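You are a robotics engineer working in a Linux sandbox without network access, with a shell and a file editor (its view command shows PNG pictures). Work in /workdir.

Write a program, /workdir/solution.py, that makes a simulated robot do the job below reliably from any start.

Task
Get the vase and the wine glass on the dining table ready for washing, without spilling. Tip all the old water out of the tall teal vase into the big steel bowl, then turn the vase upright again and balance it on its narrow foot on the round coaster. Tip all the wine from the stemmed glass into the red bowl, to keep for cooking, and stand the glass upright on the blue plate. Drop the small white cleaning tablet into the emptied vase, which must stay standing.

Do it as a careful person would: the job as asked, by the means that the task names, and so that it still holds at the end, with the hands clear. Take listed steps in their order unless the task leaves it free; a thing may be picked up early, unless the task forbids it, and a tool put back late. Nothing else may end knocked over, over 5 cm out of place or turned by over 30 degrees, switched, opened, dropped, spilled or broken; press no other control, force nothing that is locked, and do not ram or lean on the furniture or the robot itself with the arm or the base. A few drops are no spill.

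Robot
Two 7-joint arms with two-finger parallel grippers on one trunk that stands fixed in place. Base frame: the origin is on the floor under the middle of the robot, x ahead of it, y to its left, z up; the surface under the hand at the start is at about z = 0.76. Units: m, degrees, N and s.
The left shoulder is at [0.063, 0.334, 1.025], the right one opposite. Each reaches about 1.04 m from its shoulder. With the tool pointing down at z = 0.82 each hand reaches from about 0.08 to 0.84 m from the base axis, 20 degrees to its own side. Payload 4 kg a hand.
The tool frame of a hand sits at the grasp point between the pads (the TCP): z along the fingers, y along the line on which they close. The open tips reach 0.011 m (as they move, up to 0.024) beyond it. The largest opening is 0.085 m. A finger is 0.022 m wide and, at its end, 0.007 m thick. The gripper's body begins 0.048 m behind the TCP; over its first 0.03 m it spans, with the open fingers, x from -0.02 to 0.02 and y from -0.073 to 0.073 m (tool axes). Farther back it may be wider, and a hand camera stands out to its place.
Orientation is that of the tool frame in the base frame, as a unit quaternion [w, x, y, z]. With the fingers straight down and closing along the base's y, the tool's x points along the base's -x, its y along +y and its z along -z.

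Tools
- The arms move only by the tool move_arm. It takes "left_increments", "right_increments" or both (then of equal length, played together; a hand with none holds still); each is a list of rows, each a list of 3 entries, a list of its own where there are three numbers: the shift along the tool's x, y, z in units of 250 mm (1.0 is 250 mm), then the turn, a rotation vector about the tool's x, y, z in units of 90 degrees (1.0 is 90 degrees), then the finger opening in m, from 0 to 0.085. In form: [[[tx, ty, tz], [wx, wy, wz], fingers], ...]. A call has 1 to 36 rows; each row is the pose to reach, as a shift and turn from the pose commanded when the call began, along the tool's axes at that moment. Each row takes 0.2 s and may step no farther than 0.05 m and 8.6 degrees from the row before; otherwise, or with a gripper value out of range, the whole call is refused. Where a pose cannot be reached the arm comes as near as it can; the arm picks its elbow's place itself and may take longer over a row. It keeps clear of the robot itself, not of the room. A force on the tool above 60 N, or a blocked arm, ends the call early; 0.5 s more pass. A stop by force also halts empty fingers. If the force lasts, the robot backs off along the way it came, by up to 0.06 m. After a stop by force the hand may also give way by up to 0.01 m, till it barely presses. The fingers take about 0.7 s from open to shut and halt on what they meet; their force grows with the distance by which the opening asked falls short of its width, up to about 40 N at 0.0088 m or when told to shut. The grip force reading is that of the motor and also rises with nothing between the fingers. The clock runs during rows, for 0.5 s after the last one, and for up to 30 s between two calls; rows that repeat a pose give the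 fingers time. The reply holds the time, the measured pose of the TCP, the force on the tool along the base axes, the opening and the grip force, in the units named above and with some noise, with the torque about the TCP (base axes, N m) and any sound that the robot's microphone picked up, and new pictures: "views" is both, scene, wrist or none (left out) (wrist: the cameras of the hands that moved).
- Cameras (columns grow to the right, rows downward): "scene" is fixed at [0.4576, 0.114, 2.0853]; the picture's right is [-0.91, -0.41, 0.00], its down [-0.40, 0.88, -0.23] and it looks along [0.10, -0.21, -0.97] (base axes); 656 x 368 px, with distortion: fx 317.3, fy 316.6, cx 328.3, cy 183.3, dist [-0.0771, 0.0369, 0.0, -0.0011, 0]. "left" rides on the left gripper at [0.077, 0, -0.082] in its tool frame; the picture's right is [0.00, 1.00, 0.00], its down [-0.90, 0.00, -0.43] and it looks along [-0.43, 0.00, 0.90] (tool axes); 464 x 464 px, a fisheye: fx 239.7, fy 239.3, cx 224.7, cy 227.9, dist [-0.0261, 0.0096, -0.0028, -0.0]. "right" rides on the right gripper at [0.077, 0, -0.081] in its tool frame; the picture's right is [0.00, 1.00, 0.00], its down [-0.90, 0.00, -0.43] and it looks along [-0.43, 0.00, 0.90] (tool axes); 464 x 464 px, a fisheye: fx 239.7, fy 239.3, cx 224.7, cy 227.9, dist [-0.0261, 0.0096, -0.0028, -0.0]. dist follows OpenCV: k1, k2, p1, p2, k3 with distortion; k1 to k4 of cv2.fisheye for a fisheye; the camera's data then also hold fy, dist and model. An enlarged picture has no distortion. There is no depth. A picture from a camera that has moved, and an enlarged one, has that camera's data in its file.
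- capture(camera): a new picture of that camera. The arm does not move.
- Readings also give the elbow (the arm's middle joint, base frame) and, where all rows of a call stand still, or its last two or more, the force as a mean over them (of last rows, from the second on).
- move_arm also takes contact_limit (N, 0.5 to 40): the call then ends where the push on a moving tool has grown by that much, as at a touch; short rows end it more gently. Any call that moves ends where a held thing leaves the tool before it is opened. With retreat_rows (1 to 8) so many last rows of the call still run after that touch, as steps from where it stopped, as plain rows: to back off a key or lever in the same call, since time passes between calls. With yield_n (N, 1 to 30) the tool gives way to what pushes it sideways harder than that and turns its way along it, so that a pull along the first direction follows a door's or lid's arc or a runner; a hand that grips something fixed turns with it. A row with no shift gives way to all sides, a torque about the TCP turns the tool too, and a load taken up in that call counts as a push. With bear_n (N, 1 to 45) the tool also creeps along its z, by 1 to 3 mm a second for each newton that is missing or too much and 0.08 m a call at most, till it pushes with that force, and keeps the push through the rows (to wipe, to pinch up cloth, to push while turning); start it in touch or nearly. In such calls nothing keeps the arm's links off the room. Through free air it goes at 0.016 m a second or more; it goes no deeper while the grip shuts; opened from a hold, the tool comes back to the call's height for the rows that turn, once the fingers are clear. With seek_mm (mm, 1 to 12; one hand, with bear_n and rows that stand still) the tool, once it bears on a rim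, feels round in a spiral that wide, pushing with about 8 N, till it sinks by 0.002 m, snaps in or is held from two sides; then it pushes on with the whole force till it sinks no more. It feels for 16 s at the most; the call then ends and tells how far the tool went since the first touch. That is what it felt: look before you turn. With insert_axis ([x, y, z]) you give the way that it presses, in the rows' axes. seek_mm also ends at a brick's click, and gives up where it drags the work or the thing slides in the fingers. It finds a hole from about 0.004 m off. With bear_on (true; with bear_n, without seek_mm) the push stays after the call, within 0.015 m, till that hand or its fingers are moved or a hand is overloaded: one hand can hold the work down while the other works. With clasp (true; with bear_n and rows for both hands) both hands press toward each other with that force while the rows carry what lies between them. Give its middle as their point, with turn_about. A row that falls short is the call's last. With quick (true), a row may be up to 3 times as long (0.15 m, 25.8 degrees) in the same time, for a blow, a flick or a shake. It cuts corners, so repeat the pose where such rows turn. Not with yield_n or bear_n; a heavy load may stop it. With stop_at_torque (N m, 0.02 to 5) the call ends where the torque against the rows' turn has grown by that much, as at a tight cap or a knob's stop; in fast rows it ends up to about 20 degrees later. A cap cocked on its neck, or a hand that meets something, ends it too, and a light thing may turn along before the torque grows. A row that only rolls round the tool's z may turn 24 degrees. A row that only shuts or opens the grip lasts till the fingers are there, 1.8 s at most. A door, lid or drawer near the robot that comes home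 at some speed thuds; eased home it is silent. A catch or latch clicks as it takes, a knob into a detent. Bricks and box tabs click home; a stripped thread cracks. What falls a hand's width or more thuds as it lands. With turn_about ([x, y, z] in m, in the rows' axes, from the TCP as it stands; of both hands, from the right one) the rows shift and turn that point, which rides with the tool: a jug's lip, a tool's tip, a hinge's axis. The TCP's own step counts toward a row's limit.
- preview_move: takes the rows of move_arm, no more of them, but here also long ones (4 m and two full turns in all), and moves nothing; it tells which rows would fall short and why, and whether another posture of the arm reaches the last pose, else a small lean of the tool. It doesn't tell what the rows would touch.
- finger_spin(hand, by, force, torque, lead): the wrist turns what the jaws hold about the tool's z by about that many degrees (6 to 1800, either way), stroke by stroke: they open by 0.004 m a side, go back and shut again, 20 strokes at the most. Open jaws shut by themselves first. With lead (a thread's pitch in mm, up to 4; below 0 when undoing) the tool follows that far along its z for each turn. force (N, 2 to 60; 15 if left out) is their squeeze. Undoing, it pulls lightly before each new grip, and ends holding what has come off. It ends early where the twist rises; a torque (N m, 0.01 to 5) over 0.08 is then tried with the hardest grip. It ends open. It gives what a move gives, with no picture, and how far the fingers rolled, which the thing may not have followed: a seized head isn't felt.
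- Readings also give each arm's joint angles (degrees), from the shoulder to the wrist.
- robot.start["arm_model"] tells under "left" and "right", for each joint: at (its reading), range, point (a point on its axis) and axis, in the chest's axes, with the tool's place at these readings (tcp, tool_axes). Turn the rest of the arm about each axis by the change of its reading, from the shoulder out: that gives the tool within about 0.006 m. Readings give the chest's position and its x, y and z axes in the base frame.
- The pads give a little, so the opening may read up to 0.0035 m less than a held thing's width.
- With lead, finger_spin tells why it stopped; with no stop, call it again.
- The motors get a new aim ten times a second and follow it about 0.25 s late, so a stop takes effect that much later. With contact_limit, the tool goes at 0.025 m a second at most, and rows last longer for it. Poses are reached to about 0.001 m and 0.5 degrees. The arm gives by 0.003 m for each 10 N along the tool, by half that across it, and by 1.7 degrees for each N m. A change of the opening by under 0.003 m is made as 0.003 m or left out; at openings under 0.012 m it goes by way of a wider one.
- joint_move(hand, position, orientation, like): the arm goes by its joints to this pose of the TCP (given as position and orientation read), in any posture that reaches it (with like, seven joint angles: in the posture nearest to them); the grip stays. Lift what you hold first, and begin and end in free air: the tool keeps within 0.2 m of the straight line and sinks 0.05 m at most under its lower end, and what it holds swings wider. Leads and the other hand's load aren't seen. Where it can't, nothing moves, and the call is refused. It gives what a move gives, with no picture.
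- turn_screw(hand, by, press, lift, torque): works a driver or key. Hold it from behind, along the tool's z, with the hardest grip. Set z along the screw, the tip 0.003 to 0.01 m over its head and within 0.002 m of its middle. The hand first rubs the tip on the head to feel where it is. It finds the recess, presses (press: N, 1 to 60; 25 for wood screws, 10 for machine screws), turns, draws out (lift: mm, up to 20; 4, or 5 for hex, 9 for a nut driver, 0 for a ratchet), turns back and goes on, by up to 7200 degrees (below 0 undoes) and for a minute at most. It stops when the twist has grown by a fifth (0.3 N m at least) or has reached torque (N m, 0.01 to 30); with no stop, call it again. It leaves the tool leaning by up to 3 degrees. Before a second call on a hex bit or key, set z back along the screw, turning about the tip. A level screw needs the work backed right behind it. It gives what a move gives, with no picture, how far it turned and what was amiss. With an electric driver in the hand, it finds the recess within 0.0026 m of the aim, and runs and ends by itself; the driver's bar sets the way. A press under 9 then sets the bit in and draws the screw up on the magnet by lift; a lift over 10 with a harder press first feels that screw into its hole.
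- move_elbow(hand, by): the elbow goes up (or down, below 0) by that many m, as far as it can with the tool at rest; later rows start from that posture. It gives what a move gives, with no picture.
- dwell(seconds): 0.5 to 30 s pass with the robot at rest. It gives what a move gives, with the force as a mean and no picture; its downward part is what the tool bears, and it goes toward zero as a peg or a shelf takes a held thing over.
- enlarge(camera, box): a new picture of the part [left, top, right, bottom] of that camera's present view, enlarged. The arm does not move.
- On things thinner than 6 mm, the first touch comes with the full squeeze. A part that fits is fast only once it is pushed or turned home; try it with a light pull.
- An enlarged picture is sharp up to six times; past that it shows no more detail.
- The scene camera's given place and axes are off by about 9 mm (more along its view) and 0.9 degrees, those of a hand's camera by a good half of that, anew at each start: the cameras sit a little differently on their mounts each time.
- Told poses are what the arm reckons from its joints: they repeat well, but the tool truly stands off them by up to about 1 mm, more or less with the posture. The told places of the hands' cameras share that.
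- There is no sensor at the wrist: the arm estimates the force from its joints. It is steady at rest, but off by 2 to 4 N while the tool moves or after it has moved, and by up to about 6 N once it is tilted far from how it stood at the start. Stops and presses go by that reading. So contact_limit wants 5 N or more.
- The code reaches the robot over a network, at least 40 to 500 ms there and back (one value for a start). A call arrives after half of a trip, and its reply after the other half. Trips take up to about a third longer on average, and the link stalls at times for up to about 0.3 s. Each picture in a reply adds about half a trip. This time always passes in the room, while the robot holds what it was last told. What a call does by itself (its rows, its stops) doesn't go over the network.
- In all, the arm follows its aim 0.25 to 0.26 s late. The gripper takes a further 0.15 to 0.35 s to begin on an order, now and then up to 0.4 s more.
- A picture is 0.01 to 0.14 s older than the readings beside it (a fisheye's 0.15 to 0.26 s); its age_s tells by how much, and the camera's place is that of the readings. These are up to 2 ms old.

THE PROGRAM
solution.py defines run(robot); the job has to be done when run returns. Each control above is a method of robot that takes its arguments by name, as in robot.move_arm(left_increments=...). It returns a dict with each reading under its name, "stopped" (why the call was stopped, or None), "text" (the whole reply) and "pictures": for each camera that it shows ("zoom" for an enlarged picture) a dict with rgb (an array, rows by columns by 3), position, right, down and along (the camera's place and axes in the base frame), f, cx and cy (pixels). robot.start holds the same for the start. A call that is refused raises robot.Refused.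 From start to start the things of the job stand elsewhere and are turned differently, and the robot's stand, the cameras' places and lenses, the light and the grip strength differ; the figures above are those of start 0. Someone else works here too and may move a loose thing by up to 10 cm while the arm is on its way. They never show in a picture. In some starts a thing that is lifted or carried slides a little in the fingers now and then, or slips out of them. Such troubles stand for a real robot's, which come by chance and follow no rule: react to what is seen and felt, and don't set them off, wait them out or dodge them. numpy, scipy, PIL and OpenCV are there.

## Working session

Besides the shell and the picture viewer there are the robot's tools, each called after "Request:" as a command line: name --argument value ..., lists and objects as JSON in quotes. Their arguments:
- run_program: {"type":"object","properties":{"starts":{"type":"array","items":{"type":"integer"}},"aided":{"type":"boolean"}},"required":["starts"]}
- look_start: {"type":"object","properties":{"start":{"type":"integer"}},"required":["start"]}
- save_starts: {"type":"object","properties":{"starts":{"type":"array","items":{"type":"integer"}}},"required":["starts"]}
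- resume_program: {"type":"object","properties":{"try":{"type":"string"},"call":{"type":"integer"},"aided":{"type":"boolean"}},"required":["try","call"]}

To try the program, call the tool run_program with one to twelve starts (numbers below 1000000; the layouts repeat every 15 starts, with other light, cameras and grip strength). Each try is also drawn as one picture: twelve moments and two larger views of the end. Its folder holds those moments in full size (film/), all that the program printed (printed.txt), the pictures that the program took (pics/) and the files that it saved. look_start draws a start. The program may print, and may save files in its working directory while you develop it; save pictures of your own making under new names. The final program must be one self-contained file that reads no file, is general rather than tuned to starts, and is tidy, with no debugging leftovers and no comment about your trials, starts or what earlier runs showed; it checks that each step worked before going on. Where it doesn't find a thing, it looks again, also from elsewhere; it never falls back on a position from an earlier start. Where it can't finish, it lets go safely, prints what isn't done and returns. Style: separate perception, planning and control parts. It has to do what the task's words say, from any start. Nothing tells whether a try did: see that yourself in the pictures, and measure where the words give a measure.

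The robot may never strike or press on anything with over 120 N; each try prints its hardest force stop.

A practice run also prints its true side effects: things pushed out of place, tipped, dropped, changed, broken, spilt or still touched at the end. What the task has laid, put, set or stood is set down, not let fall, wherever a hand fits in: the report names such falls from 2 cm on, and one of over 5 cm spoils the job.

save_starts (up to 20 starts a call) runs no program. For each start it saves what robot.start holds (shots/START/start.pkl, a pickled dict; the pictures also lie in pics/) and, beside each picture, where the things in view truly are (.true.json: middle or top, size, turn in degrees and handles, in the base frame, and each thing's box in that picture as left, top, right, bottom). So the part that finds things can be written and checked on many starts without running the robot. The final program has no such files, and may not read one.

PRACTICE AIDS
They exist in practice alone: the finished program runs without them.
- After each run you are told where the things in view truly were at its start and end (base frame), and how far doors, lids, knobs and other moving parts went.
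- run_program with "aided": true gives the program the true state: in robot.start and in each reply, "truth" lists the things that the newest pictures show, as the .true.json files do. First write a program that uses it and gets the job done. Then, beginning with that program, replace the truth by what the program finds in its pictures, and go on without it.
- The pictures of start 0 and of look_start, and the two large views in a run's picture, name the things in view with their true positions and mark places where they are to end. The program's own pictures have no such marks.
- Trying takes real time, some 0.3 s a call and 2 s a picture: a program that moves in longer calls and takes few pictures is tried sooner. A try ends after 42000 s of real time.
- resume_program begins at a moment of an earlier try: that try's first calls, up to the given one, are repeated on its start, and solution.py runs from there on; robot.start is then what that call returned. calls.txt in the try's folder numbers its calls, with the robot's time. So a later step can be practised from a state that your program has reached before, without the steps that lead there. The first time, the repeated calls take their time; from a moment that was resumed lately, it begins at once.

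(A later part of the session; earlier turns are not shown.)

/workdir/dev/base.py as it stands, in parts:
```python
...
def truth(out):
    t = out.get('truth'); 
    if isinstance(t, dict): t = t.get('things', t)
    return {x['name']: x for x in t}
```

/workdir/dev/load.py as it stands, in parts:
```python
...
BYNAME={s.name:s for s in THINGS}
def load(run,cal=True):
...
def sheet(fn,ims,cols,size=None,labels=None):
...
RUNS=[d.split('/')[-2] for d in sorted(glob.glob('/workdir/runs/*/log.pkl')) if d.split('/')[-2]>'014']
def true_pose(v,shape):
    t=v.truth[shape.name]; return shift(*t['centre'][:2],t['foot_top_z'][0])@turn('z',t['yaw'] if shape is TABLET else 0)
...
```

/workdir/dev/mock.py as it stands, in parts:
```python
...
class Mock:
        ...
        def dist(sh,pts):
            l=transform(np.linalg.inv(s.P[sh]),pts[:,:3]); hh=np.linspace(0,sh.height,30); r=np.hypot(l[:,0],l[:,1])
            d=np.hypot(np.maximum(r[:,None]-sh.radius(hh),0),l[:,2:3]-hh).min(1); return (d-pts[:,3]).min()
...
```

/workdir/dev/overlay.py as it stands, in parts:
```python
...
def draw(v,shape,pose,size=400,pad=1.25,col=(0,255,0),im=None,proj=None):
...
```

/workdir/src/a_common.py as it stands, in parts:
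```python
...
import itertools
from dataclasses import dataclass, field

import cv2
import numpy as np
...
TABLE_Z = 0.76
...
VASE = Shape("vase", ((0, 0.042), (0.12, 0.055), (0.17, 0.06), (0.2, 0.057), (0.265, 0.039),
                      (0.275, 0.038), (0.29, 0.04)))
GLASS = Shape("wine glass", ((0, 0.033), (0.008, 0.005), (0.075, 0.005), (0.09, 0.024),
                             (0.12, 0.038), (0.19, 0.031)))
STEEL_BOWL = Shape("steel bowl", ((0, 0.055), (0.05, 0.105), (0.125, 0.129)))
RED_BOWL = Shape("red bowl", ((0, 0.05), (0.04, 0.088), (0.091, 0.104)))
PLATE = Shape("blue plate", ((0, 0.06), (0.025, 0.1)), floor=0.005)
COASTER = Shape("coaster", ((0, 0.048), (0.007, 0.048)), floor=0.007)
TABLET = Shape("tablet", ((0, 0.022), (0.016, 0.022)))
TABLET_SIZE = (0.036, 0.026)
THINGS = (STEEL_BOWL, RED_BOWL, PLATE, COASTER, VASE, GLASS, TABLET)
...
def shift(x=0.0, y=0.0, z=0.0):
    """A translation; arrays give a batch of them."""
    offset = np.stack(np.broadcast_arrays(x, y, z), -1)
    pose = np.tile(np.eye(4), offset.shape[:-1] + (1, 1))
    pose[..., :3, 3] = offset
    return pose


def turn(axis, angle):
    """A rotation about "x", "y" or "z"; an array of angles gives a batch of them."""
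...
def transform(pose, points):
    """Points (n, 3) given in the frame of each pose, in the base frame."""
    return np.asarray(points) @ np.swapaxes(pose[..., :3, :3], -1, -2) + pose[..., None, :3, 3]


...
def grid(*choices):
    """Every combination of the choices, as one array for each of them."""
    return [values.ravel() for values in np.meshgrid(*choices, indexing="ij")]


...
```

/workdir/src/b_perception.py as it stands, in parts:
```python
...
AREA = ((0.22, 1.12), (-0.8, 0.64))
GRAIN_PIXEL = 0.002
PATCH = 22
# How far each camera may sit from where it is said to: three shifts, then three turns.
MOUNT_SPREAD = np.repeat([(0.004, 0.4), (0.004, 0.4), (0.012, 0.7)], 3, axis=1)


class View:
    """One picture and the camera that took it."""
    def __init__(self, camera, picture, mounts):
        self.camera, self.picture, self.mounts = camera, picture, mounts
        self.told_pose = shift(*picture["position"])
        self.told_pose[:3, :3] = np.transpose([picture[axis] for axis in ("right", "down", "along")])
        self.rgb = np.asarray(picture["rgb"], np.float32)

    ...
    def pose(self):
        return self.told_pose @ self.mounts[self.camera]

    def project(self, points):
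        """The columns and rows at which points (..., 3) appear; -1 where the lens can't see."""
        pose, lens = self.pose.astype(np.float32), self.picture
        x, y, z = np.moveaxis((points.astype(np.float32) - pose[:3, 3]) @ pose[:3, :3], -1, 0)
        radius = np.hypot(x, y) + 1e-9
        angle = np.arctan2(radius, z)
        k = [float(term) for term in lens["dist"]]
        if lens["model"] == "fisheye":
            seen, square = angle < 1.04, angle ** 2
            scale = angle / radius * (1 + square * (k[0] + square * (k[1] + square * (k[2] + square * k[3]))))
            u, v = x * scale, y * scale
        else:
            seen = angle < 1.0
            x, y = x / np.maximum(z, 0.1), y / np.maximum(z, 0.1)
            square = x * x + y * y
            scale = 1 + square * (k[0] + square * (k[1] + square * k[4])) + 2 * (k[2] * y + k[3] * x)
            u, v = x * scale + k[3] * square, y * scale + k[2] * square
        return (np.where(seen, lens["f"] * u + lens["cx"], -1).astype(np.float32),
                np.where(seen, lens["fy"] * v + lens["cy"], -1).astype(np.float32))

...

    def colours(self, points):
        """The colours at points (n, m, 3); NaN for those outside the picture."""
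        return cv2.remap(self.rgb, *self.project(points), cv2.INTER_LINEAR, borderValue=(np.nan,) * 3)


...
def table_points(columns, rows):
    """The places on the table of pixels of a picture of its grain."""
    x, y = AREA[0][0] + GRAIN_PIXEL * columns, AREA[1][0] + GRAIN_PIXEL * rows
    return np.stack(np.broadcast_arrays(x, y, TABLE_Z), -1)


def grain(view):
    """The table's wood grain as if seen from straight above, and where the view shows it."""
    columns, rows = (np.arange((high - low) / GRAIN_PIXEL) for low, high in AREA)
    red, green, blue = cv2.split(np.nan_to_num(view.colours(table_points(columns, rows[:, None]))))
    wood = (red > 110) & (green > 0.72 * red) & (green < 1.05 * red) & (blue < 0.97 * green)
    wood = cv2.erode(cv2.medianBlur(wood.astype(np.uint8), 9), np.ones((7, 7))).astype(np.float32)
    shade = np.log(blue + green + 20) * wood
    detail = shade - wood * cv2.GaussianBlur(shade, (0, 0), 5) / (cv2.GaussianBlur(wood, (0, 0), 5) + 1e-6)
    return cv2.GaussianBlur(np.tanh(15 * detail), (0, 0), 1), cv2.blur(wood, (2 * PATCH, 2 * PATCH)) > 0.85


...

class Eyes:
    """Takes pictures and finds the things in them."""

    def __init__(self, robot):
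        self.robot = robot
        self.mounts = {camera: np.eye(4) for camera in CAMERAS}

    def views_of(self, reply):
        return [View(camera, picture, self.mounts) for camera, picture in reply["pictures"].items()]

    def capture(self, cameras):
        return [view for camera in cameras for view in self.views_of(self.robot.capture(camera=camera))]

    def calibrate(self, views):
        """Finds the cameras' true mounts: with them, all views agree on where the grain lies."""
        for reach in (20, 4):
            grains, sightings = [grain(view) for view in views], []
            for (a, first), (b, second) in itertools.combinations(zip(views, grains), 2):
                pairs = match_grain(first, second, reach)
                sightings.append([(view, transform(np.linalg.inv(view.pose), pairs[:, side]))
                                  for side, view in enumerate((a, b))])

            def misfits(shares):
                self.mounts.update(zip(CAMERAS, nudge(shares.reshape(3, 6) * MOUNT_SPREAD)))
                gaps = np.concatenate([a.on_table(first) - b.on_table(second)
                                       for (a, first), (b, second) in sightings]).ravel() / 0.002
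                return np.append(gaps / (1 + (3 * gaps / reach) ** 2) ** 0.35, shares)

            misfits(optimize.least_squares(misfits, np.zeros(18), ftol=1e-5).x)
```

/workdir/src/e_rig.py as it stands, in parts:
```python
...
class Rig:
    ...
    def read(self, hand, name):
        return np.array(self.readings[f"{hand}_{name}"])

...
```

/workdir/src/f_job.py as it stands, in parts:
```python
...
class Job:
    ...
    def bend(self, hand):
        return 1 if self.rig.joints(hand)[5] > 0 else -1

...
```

```bash
cd /workdir
python3 - <<'E'
import re
s=open('/workdir/src/b_perception.py').read()
i=s.index('class Eyes:')
new='''def ramp(value, low, high):
    return np.clip((value - low) / (high - low), 0, 1)


def teal(red, green, blue):
    return ramp((green - red - np.maximum(0, blue - green)) / (green + 20), 0.02, 0.35)


def scarlet(red, green, blue):
    return ramp((red - green - 2 * np.maximum(0, green - blue)) / (red + 20), 0.05, 0.4)


def cobalt(red, green, blue):
    return ramp((blue - np.maximum(red, green)) / (blue + 20), 0.0, 0.15)


def grey(red, green, blue):
    return ramp(np.maximum(abs(red - blue), abs(green - blue)) / (red + 20), 0.3, 0.15)


def wooden(red, green, blue):
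    return ramp(red, 70, 110) * ramp(green / (red + 1), 0.58, 0.66) * ramp(red - blue, -5, 10)


def colour_edge(colour):
    return lambda inside, outside: np.maximum(0, colour(*inside) - colour(*outside))


def steel_edge(inside, outside):
    warmth = [2 * red - blue + 40 for red, _, blue in (inside, outside)]
    return ramp(warmth[1] - warmth[0], 10, 70) * grey(*inside) * wooden(*outside)


def coaster_edge(inside, outside):
    darker = 1 - (inside[1] + inside[2] + 1) / (outside[1] + outside[2] + 1)
    return ramp(darker, 0.02, 0.14) * wooden(*inside) * wooden(*outside)


def glass_edge(inside, outside):
    contrast = (outside - inside) / (outside + inside + 40)
    return ramp((0.7 * abs(contrast) + 0.3 * contrast).mean(0), 0.03, 0.22)


def tablet_edge(inside, outside):
    whiter = inside[2] / (inside[0] + 1) - outside[2] / (outside[0] + 1)
    return ramp(whiter, 0.02, 0.16) * grey(*inside) * ramp(inside[1] / (outside[1] + 1), 0.6, 0.8) * wooden(*outside)


def round_contour(outline, eyes):
    """Loops of points along the silhouette of a round thing, for eyes (n, 3) in its frame.

    Either half runs up the wall where the sight grazes it, and along a circle at each bend.
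    """
    heights, radii = np.float32(outline).T
    x, y, z = eyes.T[..., None]
    away, slopes = np.hypot(x, y) + 1e-6, np.diff(radii) / np.diff(heights)
    grazing = np.arccos(np.clip((radii[1:] + slopes * (z - heights[1:])) / away, -1, 1))
    angles = np.hstack([0 * x, grazing.repeat(2, 1), 0 * x + np.pi])
    heights, radii = heights.repeat(2), radii.repeat(2)
    lengths = (radii[1:] * np.maximum(0, np.diff(angles)) + 1e-7
               + np.diff(heights) * abs(np.sin(angles[:, 1:])) * away / np.hypot(away, z - heights[1:]))
    ends = lengths.cumsum(1)
    marks = ends[:, -1:] * np.linspace(0, 1, CONTOUR_POINTS + 1, dtype=np.float32)[1::2]
    rows, piece = np.arange(len(eyes))[:, None], (marks[..., None] > ends[:, None]).sum(-1)
    rest = (ends[rows, piece] - marks) / lengths[rows, piece]
    height, radius, angle = (
        rest * values[rows, piece] + (1 - rest) * values[rows, piece + 1]
        for values in np.broadcast_arrays(heights, radii, angles))
    height, radius = np.hstack([height, height[:, ::-1]]), np.hstack([radius, radius[:, ::-1]])
    angle = np.arctan2(y, x) + np.hstack([angle, -angle[:, ::-1]])
    return np.stack([radius * np.cos(angle), radius * np.sin(angle), height], -1)


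def box_contour(size, eyes):
    """The same for a box: along the lower edges of the sides that show, else the upper ones."""
    corners = np.float32([(1, 1), (-1, 1), (-1, -1), (1, -1), (1, 1)]) * size[:2] / 2
    along = np.linspace(corners[:-1], corners[1:], CONTOUR_POINTS // 4 + 1, axis=1)[:, 1::2]
    middles = along.mean(1, keepdims=True).repeat(along.shape[1], 1).reshape(-1, 2)
    height = size[2] * (eyes[:, :2] @ middles.T < (middles ** 2).sum(1))
    return np.stack(np.broadcast_arrays(*along.reshape(-1, 2).T, height), -1)


@dataclass(frozen=True)
class Looks:
    """The contour that a thing shows, how to tell its edge, and the step of a search for it."""
    contour: object
    edge: object
    step: float


LOOKS = {
    STEEL_BOWL: Looks(partial(round_contour, ((0.124, 0.128), (0.125, 0.128))), steel_edge, 0.016),
    RED_BOWL: Looks(partial(round_contour, RED_BOWL.outline), colour_edge(scarlet), 0.016),
    PLATE: Looks(partial(round_contour, PLATE.outline), colour_edge(cobalt), 0.016),
    COASTER: Looks(partial(round_contour, COASTER.outline), coaster_edge, 0.008),
    VASE: Looks(partial(round_contour, VASE.outline), colour_edge(teal), 0.016),
    GLASS: Looks(partial(round_contour, GLASS.outline[2:]), glass_edge, 0.006),
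    TABLET: Looks(partial(box_contour, TABLET_SIZE), tablet_edge, 0.008),
}


def support(views, shape, poses, slack, pixels=2.0):
    """How well the views bear out each pose: about 1 for each that shows the whole contour.

    Colours are compared across the contour, by slack (m) and some pixels to either side of it.
    """
    total, poses = np.zeros(len(poses)), poses.astype(np.float32)
    for view, first in itertools.product(views, range(0, len(poses), BATCH)):
        batch = poses[first:first + BATCH]
        eyes = ((view.pose[:3, 3] - batch[:, None, :3, 3]) @ batch[:, :3, :3])[:, 0].astype(np.float32)
        points = LOOKS[shape].contour(eyes)
        spots = np.array(view.project(transform(batch, points)))
        across = (np.roll(spots, -1, -1) - np.roll(spots, 1, -1))[::-1] * np.float32([[[-1]], [[1]]])
        reach = np.hypot(pixels, slack * view.picture["f"] / np.linalg.norm(points - eyes[:, None], axis=-1))
        across *= reach / (np.hypot(*across) + 1e-6)
        edges = LOOKS[shape].edge(view.sample(spots - across), view.sample(spots + across))
        total[first:first + BATCH] += np.nan_to_num(edges).mean(1) ** 2
    return total


'''
s=s[:i]+new+s[i:]
s=s.replace('''    def colours(self, points):
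        """The colours at points (n, m, 3); NaN for those outside the picture."""
        return cv2.remap(self.rgb, *self.project(points), cv2.INTER_LINEAR, borderValue=(np.nan,) * 3)
''','''    def sample(self, spots):
        """Red, green and blue at the spots (columns, rows); NaN outside the picture."""
        return np.array([cv2.remap(plane, *spots, cv2.INTER_LINEAR, borderValue=np.nan) for plane in self.planes])
''')
s=s.replace('self.rgb = np.asarray(picture["rgb"], np.float32)','self.planes = cv2.split(np.asarray(picture["rgb"], np.float32))')
s=s.replace('red, green, blue = cv2.split(np.nan_to_num(view.colours(table_points(columns, rows[:, None]))))','red, green, blue = np.nan_to_num(view.sample(view.project(table_points(columns, rows[:, None]))))')
s=s.replace('PATCH = 22\n','PATCH = 22\nCONTOUR_POINTS = 48\nBATCH = 1000\n')
s=s.replace('appear; -1 where the lens can\'t see.','appear; far outside where the lens can\'t see.').replace('lens["cx"], -1)','lens["cx"], -999)').replace('lens["cy"], -1)','lens["cy"], -999)')
open('/workdir/src/b_perception.py','w').write(s)
a=open('/workdir/src/a_common.py').read()
a=a.replace('from dataclasses import dataclass, field\n','from dataclasses import dataclass\nfrom functools import partial\n').replace('TABLET_SIZE = (0.036, 0.026)','TABLET_SIZE = (0.036, 0.026, 0.016)')
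open('/workdir/src/a_common.py','w').write(a)
E
cat >> dev/load.py <<'E'
View.rgb=property(lambda s:np.dstack(s.planes))
View.colours=lambda s,p:np.moveaxis(s.sample(s.project(p)),0,-1)
E
cat > dev/sup.py <<'E'
exec(open('/workdir/dev/overlay.py').read())
run=sys.argv[1]; vs,calls,eyes=load(run)
for sh in THINGS:
    print(sh.name.ljust(11),' '.join(f"{int(99*support([v],sh,true_pose(v,sh)[None],.002)[0]**.5):2d}" if sh.name in v.truth else '--' for v in vs))
    t0=time.time(); x,y=grid(*(np.arange(a,b,LOOKS[sh].step) for a,b in AREA)); P=shift(x,y,TABLE_Z); s=support(vs[:8],sh,P,LOOKS[sh].step*.8)
    d=np.hypot(*(P[:,:2,3]-true_pose(vs[7],sh)[:2,3]).T); print(f'    {time.time()-t0:.1f}s true {s[d<.02].max():.2f} false {s[d>.05].max():.2f}')
print(' '*11,' '.join(f'{v.index:2d}' for v in vs)); print(' '*11,' '.join(f' {v.camera[0]}' for v in vs))
E
OMP_NUM_THREADS=1 python3 dev/sup.py 015_start2;  OMP_NUM_THREADS=1 python3 dev/sup.py 014_start40
```

```text
steel bowl  95 83 58 83 83 88 96 95 87 57 44 39 48 84 43 95 93 13 95 23 70 96 14 95 96  0 95 96 18 95 96 90 71 69 61 96 68 95 96 72 95 20 95 97 72 95 96 58 95 96 63 95 97 96 95  8 96  0  0 47 95 31 27 97 97 95
    0.2s true 6.72 false 0.54
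red bowl    67 38 94 23 74 96 99 67 96 94 88 89 88 96 90 68 95  0 68  0 56 96  0 68 96  0 67 96  0 67 96 22 12  0  0 95  0 68 96 16 55 20 51 96 18 55 96 60 67 96 84 67 96 99 67  0 99  0  0 16 99  0  0 96 99 68
    0.2s true 4.69 false 0.28
blue plate  99 96 60  0 78 79 98 99 52 12 15  0  0 77  0 99 19  0 51  0 57 17  0 51 49  0 51 61  0 54 62  0 24  6  0 54  0 63 77  0 99  0 99 78  0 99 79  9 89 78 26 89 79 98 89  0 98  0  0 82 98 88 88 78 98 89
    0.2s true 5.54 false 0.36
coaster     83 87 89 86 85 88 83 83 88  0  0  0  0 64  0 83 92  0 47  0 64 95  1 47 67  0 17 36  1  2 34 33 40 40 18 36 14  2 38  0  2  0  2 34  0  2 36 37  2 37 33  2 34 47  2 23 48  0  0  0 45  0  0 33 47  2
    0.9s true 6.11 false 3.14
vase        52 22 37 42 45 57 66 52 57 34 33 27 28 48 30 53 59 39 40  0 22 52 29 36 50 29 54 74 50 56 73 72 69 69 46 73 46 57 73  0 56  0 57 73  0 56 72 56 57 73 57 56 73 65 57  1 66  0  0 34 65 35 47 76 65 56
    0.2s true 3.64 false 0.44
wine glass  68 78 84  0 80 60 76 67 67 19 16  0  0 73  0 68  0  0 27  0 67  1  0 29 60  0 62 46  0 66 60 72 62 62 46 43 48 61 20 57 50 22 31  7 51 50  4 52 67 13 47 74 13 29 72  0 29  0  0 67 28 18 22 12 28 72
    1.6s true 4.15 false 1.64
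tablet      99  0  0 81 92 86 88 99 88 21  0  0  0 86  0 99 83 33 99 65 99 80 28 99 80  0 99 79 11 99 81 61  0  0  0 80  0 99 76  0 99 21 99 82  0 99 80 49 99 78 58 99 81 85 99 86 85 56 51  1 15  0  0  0 10  0
    0.3s true 4.39 false 0.87
             0  1  2  3  4  5  6  7  8  9 10 11 12 13 14 15 16 17 18 19 20 21 22 23 24 25 26 27 28 29 30 31 32 33 34 35 36 37 38 39 40 41 42 43 44 45 46 47 48 49 50 51 52 53 54 55 56 57 58 59 60 61 62 63 64 65
             s  r  l  l  r  l  r  s  l  r  r  r  r  l  r  s  l  r  s  r  s  l  r  s  l  r  s  l  r  s  l  r  r  r  r  l  r  s  l  r  s  r  s  l  r  s  l  r  s  l  r  s  l  r  s  l  r  l  l  l  r  l  l  l  r  s
steel bowl  98 83 42 63 84 62 95 99 51  0  0  0  0 38  0 98 75 12 99 28 77 74 10 99 67 16 99 73 29 99 74 97 61 59 56 71 56 99 74 54 99  2 99 69 58 99 77 55 99 64 64 99 79 95 99  0 94  0  0 23 96 29 30 75 95 99
    0.2s true 6.40 false 0.41
red bowl    99 49 41 44 70 79 97 99 27  0  0  0  0 89  0 99 90  0 99  0 99 89  0 99 84  0 99 88  0 99 89 12 12  8  0 86  0 99 92 13 63  7 85 91 13 62 91 54 99 82 80 99 92 96 99  0 96  0  0 18 96  9  8 91 96 99
    0.2s true 5.32 false 0.30
blue plate  99 98 79 42 99 77 98 99 80  0  0  0  0 52  0 99  0  0 81  0 52  0  0 82 46  0 86 53  0 81 59  0  0  0  0 55  0 66 62  0 99  0 99 60  0 99 63  8 88 51 33 98 54 98 98 19 98 10  0 69 98 81 78 53 98 98
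    0.2s true 6.34 false 0.45
coaster     86 97 45 51 97 63 94 86 94  0  0  0  0 94  0 87 52  0 31  0 58 51  0 31 71  0 36 53  0 30 54 10 43 42 45 54 46 30 54  0 29  0 29 54  0 30 52 36 30 55 36 29 52 45 29 24 40  3  0  0 40  0  0 51 40 29
    0.8s true 5.42 false 3.26
vase        63 62 54 41 34 37 85 64 38 36 45 37 24 30 29 49 61 39 49  0 30 60 26 51 69 22 60 73 54 63 73 70 45 35 33 74 34 63 72  0 63  0 63 73  0 63 72 57 63 72 61 63 72 69 62  6 69  0  0 29 68 31 47 71 69 63
    0.2s true 4.80 false 0.67
wine glass  83 78 47 57 76 58 70 83 32  0  0  0  0  1  0 83 65  0 83  0 32 67  0 83 63  0 83 65  0 83 66 66 62 65 83 60 64 71 29 60 58 32 46 15 53 57 19 71 59 25 50 74 33 55 74  4 54  0  0 53 55 19 26 35 55 74
    1.5s true 4.31 false 2.09
tablet      99 90 70 46 97  0 96 99  0  0 20  0  0  0  0 99  0  0 99  1 99  0  0 99  0  0 99  0  0 99  0 91 75 69 79  0 88 99  0  0 99  0 99  0  0 99  0 52 99  0  0 99  0 33 99 56 33 73 71  9 18  6  0  0  0  0
    0.3s true 5.29 false 1.84
             0  1  2  3  4  5  6  7  8  9 10 11 12 13 14 15 16 17 18 19 20 21 22 23 24 25 26 27 28 29 30 31 32 33 34 35 36 37 38 39 40 41 42 43 44 45 46 47 48 49 50 51 52 53 54 55 56 57 58 59 60 61 62 63 64 65
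             s  r  l  l  r  l  r  s  l  r  r  r  r  l  r  s  l  r  s  r  s  l  r  s  l  r  s  l  r  s  l  r  r  r  r  l  r  s  l  r  s  r  s  l  r  s  l  r  s  l  r  s  l  r  s  l  r  l  l  l  r  l  l  l  r  s
```

```bash
cd /workdir && python3 - <<'E'
s=open('/workdir/src/b_perception.py').read()
i=s.index('class Eyes:')
new='''def settled(shape, poses, places):
    """The poses put on whatever lies under them, and which of them leave the other things room."""
    poses, free = poses.copy(), np.ones(len(poses), bool)
    poses[:, 2, 3] = TABLE_Z
    for thing, place in places.items():
        distance = np.linalg.norm(poses[:, :2, 3] - place[:2, 3], axis=1)
        if thing.floor and not shape.floor and shape.widest < 0.1:
            poses[distance < thing.rim, 2, 3] += thing.floor
        elif thing is not shape and (thing.widest > 0.09 or thing is VASE and not shape.floor):
            free &= distance > 0.8 * (thing.radius(shape.height) + shape.radius(thing.height))
    return poses, free


def search(views, shape, places):
    """The few places on the table that look most like the thing."""
    step = LOOKS[shape].step
    x, y = grid(*(np.arange(low, high, step) for low, high in AREA))
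    poses, free = settled(shape, shift(x, y), places)
    scores, peaks = support(views, shape, poses, 0.8 * step) * free, []
    for _ in range(PEAKS):
        peaks.append(scores.argmax())
        scores[np.hypot(x - x[peaks[-1]], y - y[peaks[-1]]) < 0.03] = 0
    return list(poses[peaks])


def refine(views, shape, pose, places):
    """The best fit near a pose."""
    x, y, yaw = grid(*[(0, -1, 1, -2, 2)] * 2, (0, -1, 1, -2, 2, 3) if shape is TABLET else (0,))
    for step in np.geomspace(LOOKS[shape].step / 3, 0.0004, 6):
        poses = settled(shape, shift(step * x, step * y) @ pose @ turn("z", 11000 * step * yaw), places)[0]
        pose = poses[support(views, shape, poses, step, pixels=0.8).argmax()]
    return pose


'''
s=s[:i]+new+s[i:]
s=s.replace('BATCH = 1000\n','BATCH = 1000\nPEAKS = 4\n')
open('/workdir/src/b_perception.py','w').write(s)
E
cat > dev/ev1.py <<'E'
exec(open('/workdir/dev/overlay.py').read())
for run in sys.argv[1:]:
    vs,calls,eyes=load(run); out=[]
    for kind,name,idx,before,res in calls:
        if kind!='find': continue
        sh=BYNAME[name]; V=[vs[i] for i in idx]; places={BYNAME[k]:p for k,p in before.items()}; tp=true_pose(V[-1],sh)
        P=np.array([refine(V,sh,p,places) for p in [tp]+search(V,sh,places)]); s=support(V,sh,P,.002)
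        out.append((run,name,idx,tp,P,s,V[-1].truth[name]['tilt']))
    pickle.dump(out,open(f'/workdir/dev/cache/ev_{run}.pkl','wb'))
E
cat > dev/par.sh <<'E'
#!/bin/bash
# dev/par.sh script : runs script on all logged runs, two at a time
export OMP_NUM_THREADS=1 OPENBLAS_NUM_THREADS=1; cd /workdir
ls runs/*/log.pkl | cut -d/ -f2 | awk -v a=${FROM:-014} '$1>a' | xargs -P2 -n1 python3 "$@"
E
chmod +x dev/par.sh; time dev/par.sh dev/ev1.py
cat > dev/ev1b.py <<'E'
exec(open('/workdir/dev/overlay.py').read())
R=[r for f in sorted(glob.glob('/workdir/dev/cache/ev_*.pkl')) for r in pickle.load(open(f,'rb'))]
for sh in THINGS:
  for nv in ((8,),(2,3),(1,)):
    rows=[r for r in R if r[1]==sh.name and len(r[2]) in nv and r[6]<2]
    if not rows: continue
    tr=np.array([r[5][0] for r in rows]); err=np.array([np.linalg.norm((r[4][0]-r[3])[:2,3])*1000 for r in rows])
    d=np.array([np.linalg.norm((r[4]-r[3])[:,:2,3],axis=1) for r in rows]); S=np.array([r[5] for r in rows]); fa=(S*(d>.02))[:,1:].max(1); hit=(d[:,1:]<.01).any(1)
    q=lambda a,p:np.percentile(a,p).round(2)
    print(sh.name.ljust(11),nv,len(rows),'true',q(tr,(0,5,25,50)),'false',q(fa,(50,90,99,100)),'err',q(err,(50,90,99,100)),'hit',hit.mean().round(2),'false>true',(fa>tr).sum())
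E
python3 dev/ev1b.py
```

```text
steel bowl  (8,) 10 true [4.36 4.46 5.11 5.36] false [0. 0. 0. 0.] err [3.66 4.3  4.39 4.41] hit 1.0 false>true 0
steel bowl  (2, 3) 147 true [0.22 0.6  1.53 1.87] false [0.   0.   0.11 0.15] err [3.66 5.01 6.22 6.82] hit 1.0 false>true 0
red bowl    (8,) 10 true [3.64 4.04 4.81 5.46] false [0. 0. 0. 0.] err [1.94 2.66 2.68 2.68] hit 1.0 false>true 0
red bowl    (2, 3) 146 true [0.09 0.78 1.42 1.81] false [0.   0.   0.28 0.38] err [2.05 3.25 4.41 5.42] hit 1.0 false>true 0
blue plate  (8,) 10 true [5.43 5.48 5.7  6.41] false [0.   0.09 0.83 0.91] err [2.25 3.03 3.4  3.44] hit 1.0 false>true 0
blue plate  (2, 3) 137 true [0.3  0.49 0.97 1.54] false [0.   0.13 0.25 0.38] err [2.58 5.71 7.17 9.07] hit 1.0 false>true 0
coaster     (8,) 10 true [4.92 5.09 6.   6.14] false [2.38 3.19 3.32 3.34] err [0.74 1.39 1.49 1.51] hit 1.0 false>true 0
coaster     (2, 3) 137 true [0.04 0.09 0.23 0.36] false [0.79 1.03 1.22 1.29] err [ 2.97  5.07 10.09 11.81] hit 0.17 false>true 113
vase        (8,) 10 true [1.85 1.87 2.11 2.32] false [0.   0.29 0.47 0.49] err [2.47 3.48 6.27 6.58] hit 1.0 false>true 0
vase        (2, 3) 116 true [0.21 0.46 0.73 1.01] false [0.15 0.25 0.35 0.46] err [2.65 5.15 7.87 8.83] hit 1.0 false>true 0
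vase        (1,) 60 true [0.07 0.1  0.13 0.17] false [0.02 0.06 0.08 0.1 ] err [2.96 4.44 5.87 5.96] hit 1.0 false>true 0
wine glass  (8,) 10 true [3.91 3.92 4.07 4.51] false [1.12 1.36 1.38 1.39] err [0.9  1.65 1.81 1.82] hit 1.0 false>true 0
wine glass  (2, 3) 100 true [0.07 0.4  0.71 0.87] false [0.5  0.64 0.79 0.81] err [ 1.43  5.    8.43 10.62] hit 0.93 false>true 10
wine glass  (1,) 32 true [0.19 0.32 0.37 0.43] false [0.42 0.46 0.54 0.56] err [ 3.52  8.89 10.25 10.59] hit 0.91 false>true 14
tablet      (8,) 10 true [2.48 3.51 5.   5.92] false [0.55 1.01 1.7  1.78] err [1.4  2.15 2.69 2.75] hit 1.0 false>true 0
tablet      (2, 3) 137 true [0.   0.96 1.51 1.77] false [0.48 0.72 0.84 0.88] err [1.3  2.51 5.72 9.86] hit 0.99 false>true 3
tablet      (1,) 22 true [0.29 0.41 0.46 0.52] false [0.12 0.26 0.6  0.61] err [1.95 3.71 3.92 3.94] hit 1.0 false>true 2
real	2m16.707s
user	4m28.354s
sys	0m1.651s
```

```bash
cd /workdir && cat > dev/ev1c.py <<'E'
exec(open('/workdir/dev/overlay.py').read())
ims=[];lab=[]
for f in sorted(glob.glob('/workdir/dev/cache/ev_*.pkl')):
    R=pickle.load(open(f,'rb')); vs,calls,eyes=load(R[0][0])
    for name,nv in eval(sys.argv[1]):
        sh=BYNAME[name]; best=[]
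        for r in R:
            if r[1]==name and len(r[2]) in nv and r[6]<2:
                d=np.linalg.norm((r[4]-r[3])[:,:2,3],axis=1); k=(r[5]*(d>.02)).argmax(); best.append((r[5][k]*(d[k]>.02),r[2],r[4][k]))
        s,idx,P=max(best,key=lambda b:b[0])
        ss=[support([vs[i]],sh,P[None],.002)[0] for i in idx]
        for k in np.argsort(ss)[::-1][:min(2,len(idx))]:
            ims.append(draw(vs[idx[k]],sh,P,180,2)); lab.append(f'{R[0][0][9:]} {idx[k]} {ss[k]:.2f} {P[0,3]:.2f} {P[1,3]:.2f}')
sheet('/workdir/dev/s1.png',ims,len(ims)//10,None,lab)
E
python3 dev/ev1c.py "[('coaster',(8,)),('coaster',(3,)),('wine glass',(2,3)),('wine glass',(1,)),('tablet',(2,3)),('tablet',(1,))]"
```

```text
(no output)
```

View /workdir/dev/s1.png

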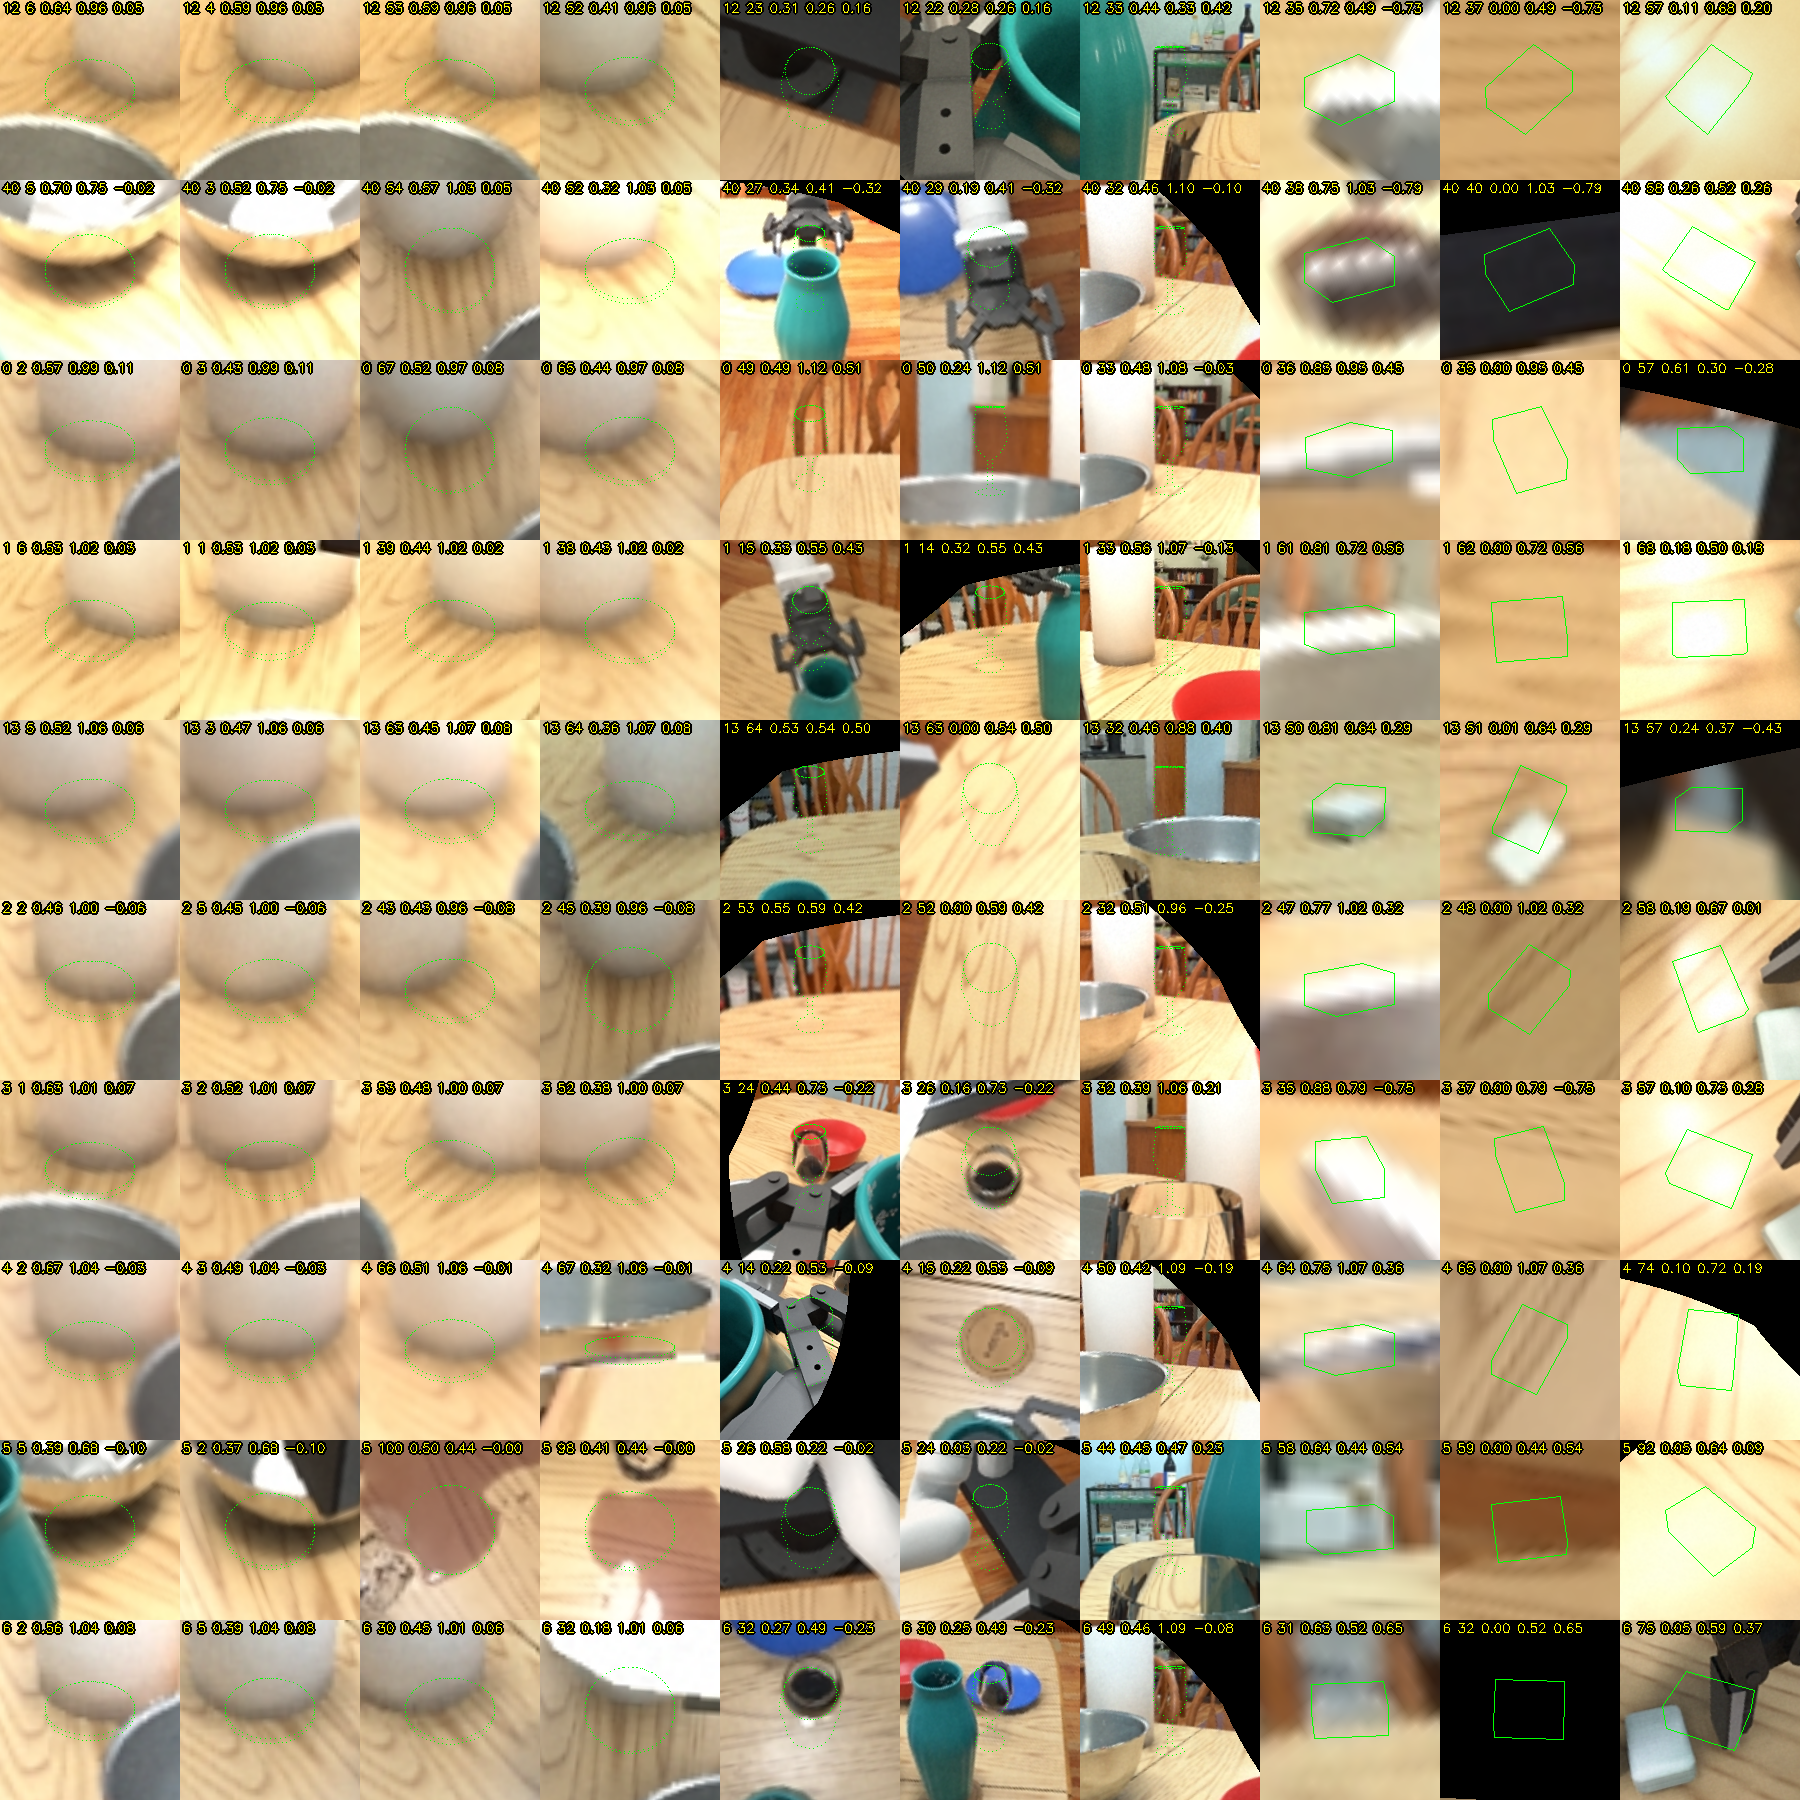

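```bash
cd /workdir && python3 - <<'E'
s=open('/workdir/src/b_perception.py').read()
old=s[s.index('        across *= reach'):s.index('    return total\n')]
new='''        area = (across * (spots - spots.mean(-1, keepdims=True))).sum((0, 2)) / 4
        across *= reach / (np.hypot(*across) + 1e-6)
        inside, outside, beyond = (view.sample(spots + side * across) for side in (-1, 1, 3))
        edges = LOOKS[shape].edge(inside, outside) - CLUTTER * LOOKS[shape].edge(outside, beyond)
        total[first:first + BATCH] += np.nan_to_num(edges).mean(1).clip(0) ** 2 * ramp(area, 0, 100)
'''
s=s.replace(old,new).replace('PEAKS = 4\n','PEAKS = 4\nCLUTTER = 0.8\n')
open('/workdir/src/b_perception.py','w').write(s)
E
cat > dev/fito.py <<'E'
"""mean signed offset (mm) of the best edge from the model contour, by height on the outline"""
exec(open('/workdir/dev/overlay.py').read())
D=[load(r) for r in RUNS]
for sh in THINGS:
    rows=[]
    for vs,calls,eyes in D:
        used={i for c in calls if c[0]=='find' and c[1]==sh.name for i in c[2]}
        for i in used:
            v=vs[i]
            if v.camera=='scene' or sh.name not in v.truth or v.truth[sh.name]['tilt']>0: continue
            T=true_pose(v,sh); e=transform(np.linalg.inv(T),[v.pose[:3,3]]).astype(np.float32); p=LOOKS[sh].contour(e); dist=np.linalg.norm(p-e[:,None],axis=-1)
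            if dist.mean()>(.35 if sh in(VASE,GLASS,TABLET) else .65): continue
            sp=np.array(v.project(transform(T[None],p))); ac=(np.roll(sp,-1,-1)-np.roll(sp,1,-1))[::-1]*np.float32([[[-1]],[[1]]]); ac/=np.hypot(*ac)+1e-6
            o=np.arange(-8,8.1,.5,dtype=np.float32)[:,None]*.001*v.picture['f']/dist
            E=np.nan_to_num(LOOKS[sh].edge(v.sample((sp+(o-1)*ac).astype(np.float32)),v.sample((sp+(o+1)*ac).astype(np.float32))))
            near=(p[0,:,:2]@e[0,:2])/np.hypot(*e[0,:2])/np.hypot(*p[0,:,:2].T)
            for k in range(p.shape[1]):
                if E[:,k].max()>.4:
                    w=np.maximum(0,E[:,k]-.7*E[:,k].max()); rows.append((p[0,k,2],near[k],(w*np.arange(-8,8.1,.5)).sum()/w.sum()))
    rows=np.array(rows); print(sh.name,len(rows))
    hb=np.r_[-1,1e-5,np.arange(.01,sh.height-.004,.01 if sh is GLASS else .02),sh.height-1e-5,9]
    for a,b in zip(hb,hb[1:]):
        m=(rows[:,0]>a)&(rows[:,0]<=b)
        if m.sum()>10: print(f'  h {a:.3f}..{b:.3f}',*[f'{nm} {np.median(rows[mm,2]):5.1f} ({mm.sum()})' for nm,mm in (('near',m&(rows[:,1]>.5)),('side',m&(abs(rows[:,1])<=.5)),('far',m&(rows[:,1]<-.5))) if mm.sum()>10])
E
python3 dev/fito.py
```

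```text
steel bowl 2898
  h 0.110..0.125 near  -0.4 (784) side  -1.4 (162)
  h 0.125..9.000 near   1.2 (13) side  -0.9 (839) far  -2.9 (1100)
red bowl 2485
  h -1.000..0.000 near  -0.2 (53)
  h 0.010..0.030 near   5.0 (15)
  h 0.030..0.050 near   1.3 (178) side  -0.3 (22)
  h 0.050..0.070 near   1.5 (27) side  -2.0 (29)
  h 0.070..0.091 side   0.3 (38)
  h 0.091..9.000 near   0.4 (350) side  -0.7 (830) far  -1.4 (929)
blue plate 3959
  h 0.025..9.000 near   0.0 (1266) side  -0.6 (1366) far  -1.3 (1327)
coaster 2312
  h -1.000..0.000 near   0.7 (858) side   0.5 (269)
  h 0.000..0.007 side   0.3 (56)
  h 0.007..9.000 side  -0.1 (542) far  -0.7 (587)
vase 2870
  h -1.000..0.000 near  -0.8 (13)
  h 0.110..0.130 side  -0.3 (13)
  h 0.130..0.150 side  -2.2 (28)
  h 0.150..0.170 near  -2.0 (26) side  -1.3 (42)
  h 0.170..0.190 near  -2.7 (36) side  -1.6 (179)
  h 0.190..0.210 near   0.5 (162) side  -0.8 (421) far   3.4 (90)
  h 0.210..0.230 side  -1.0 (135)
  h 0.230..0.250 side  -1.4 (105)
  h 0.250..0.270 side  -1.5 (126)
  h 0.270..0.290 near   0.0 (25) side  -0.6 (119)
  h 0.290..9.000 near  -0.4 (139) side  -1.0 (619) far  -1.2 (538)
wine glass 2377
  h 0.090..0.100 near  -4.5 (153)
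  h 0.100..0.110 near  -3.4 (33)
  h 0.110..0.120 near  -3.8 (288) side  -3.7 (134)
  h 0.120..0.130 near  -3.5 (51) side  -2.4 (151)
  h 0.130..0.140 side  -1.0 (103)
  h 0.140..0.150 side  -1.4 (128)
  h 0.150..0.160 near   1.8 (14) side  -1.0 (118)
  h 0.160..0.170 side  -0.8 (124)
  h 0.170..0.180 side  -1.2 (99)
  h 0.180..0.190 side  -3.1 (133)
  h 0.190..9.000 side  -4.0 (364) far  -1.2 (438)
tablet 722
  h -1.000..0.000 near  -3.1 (155)
  h 0.016..9.000 near  -0.4 (114) side  -0.5 (145) far  -0.7 (308)
```

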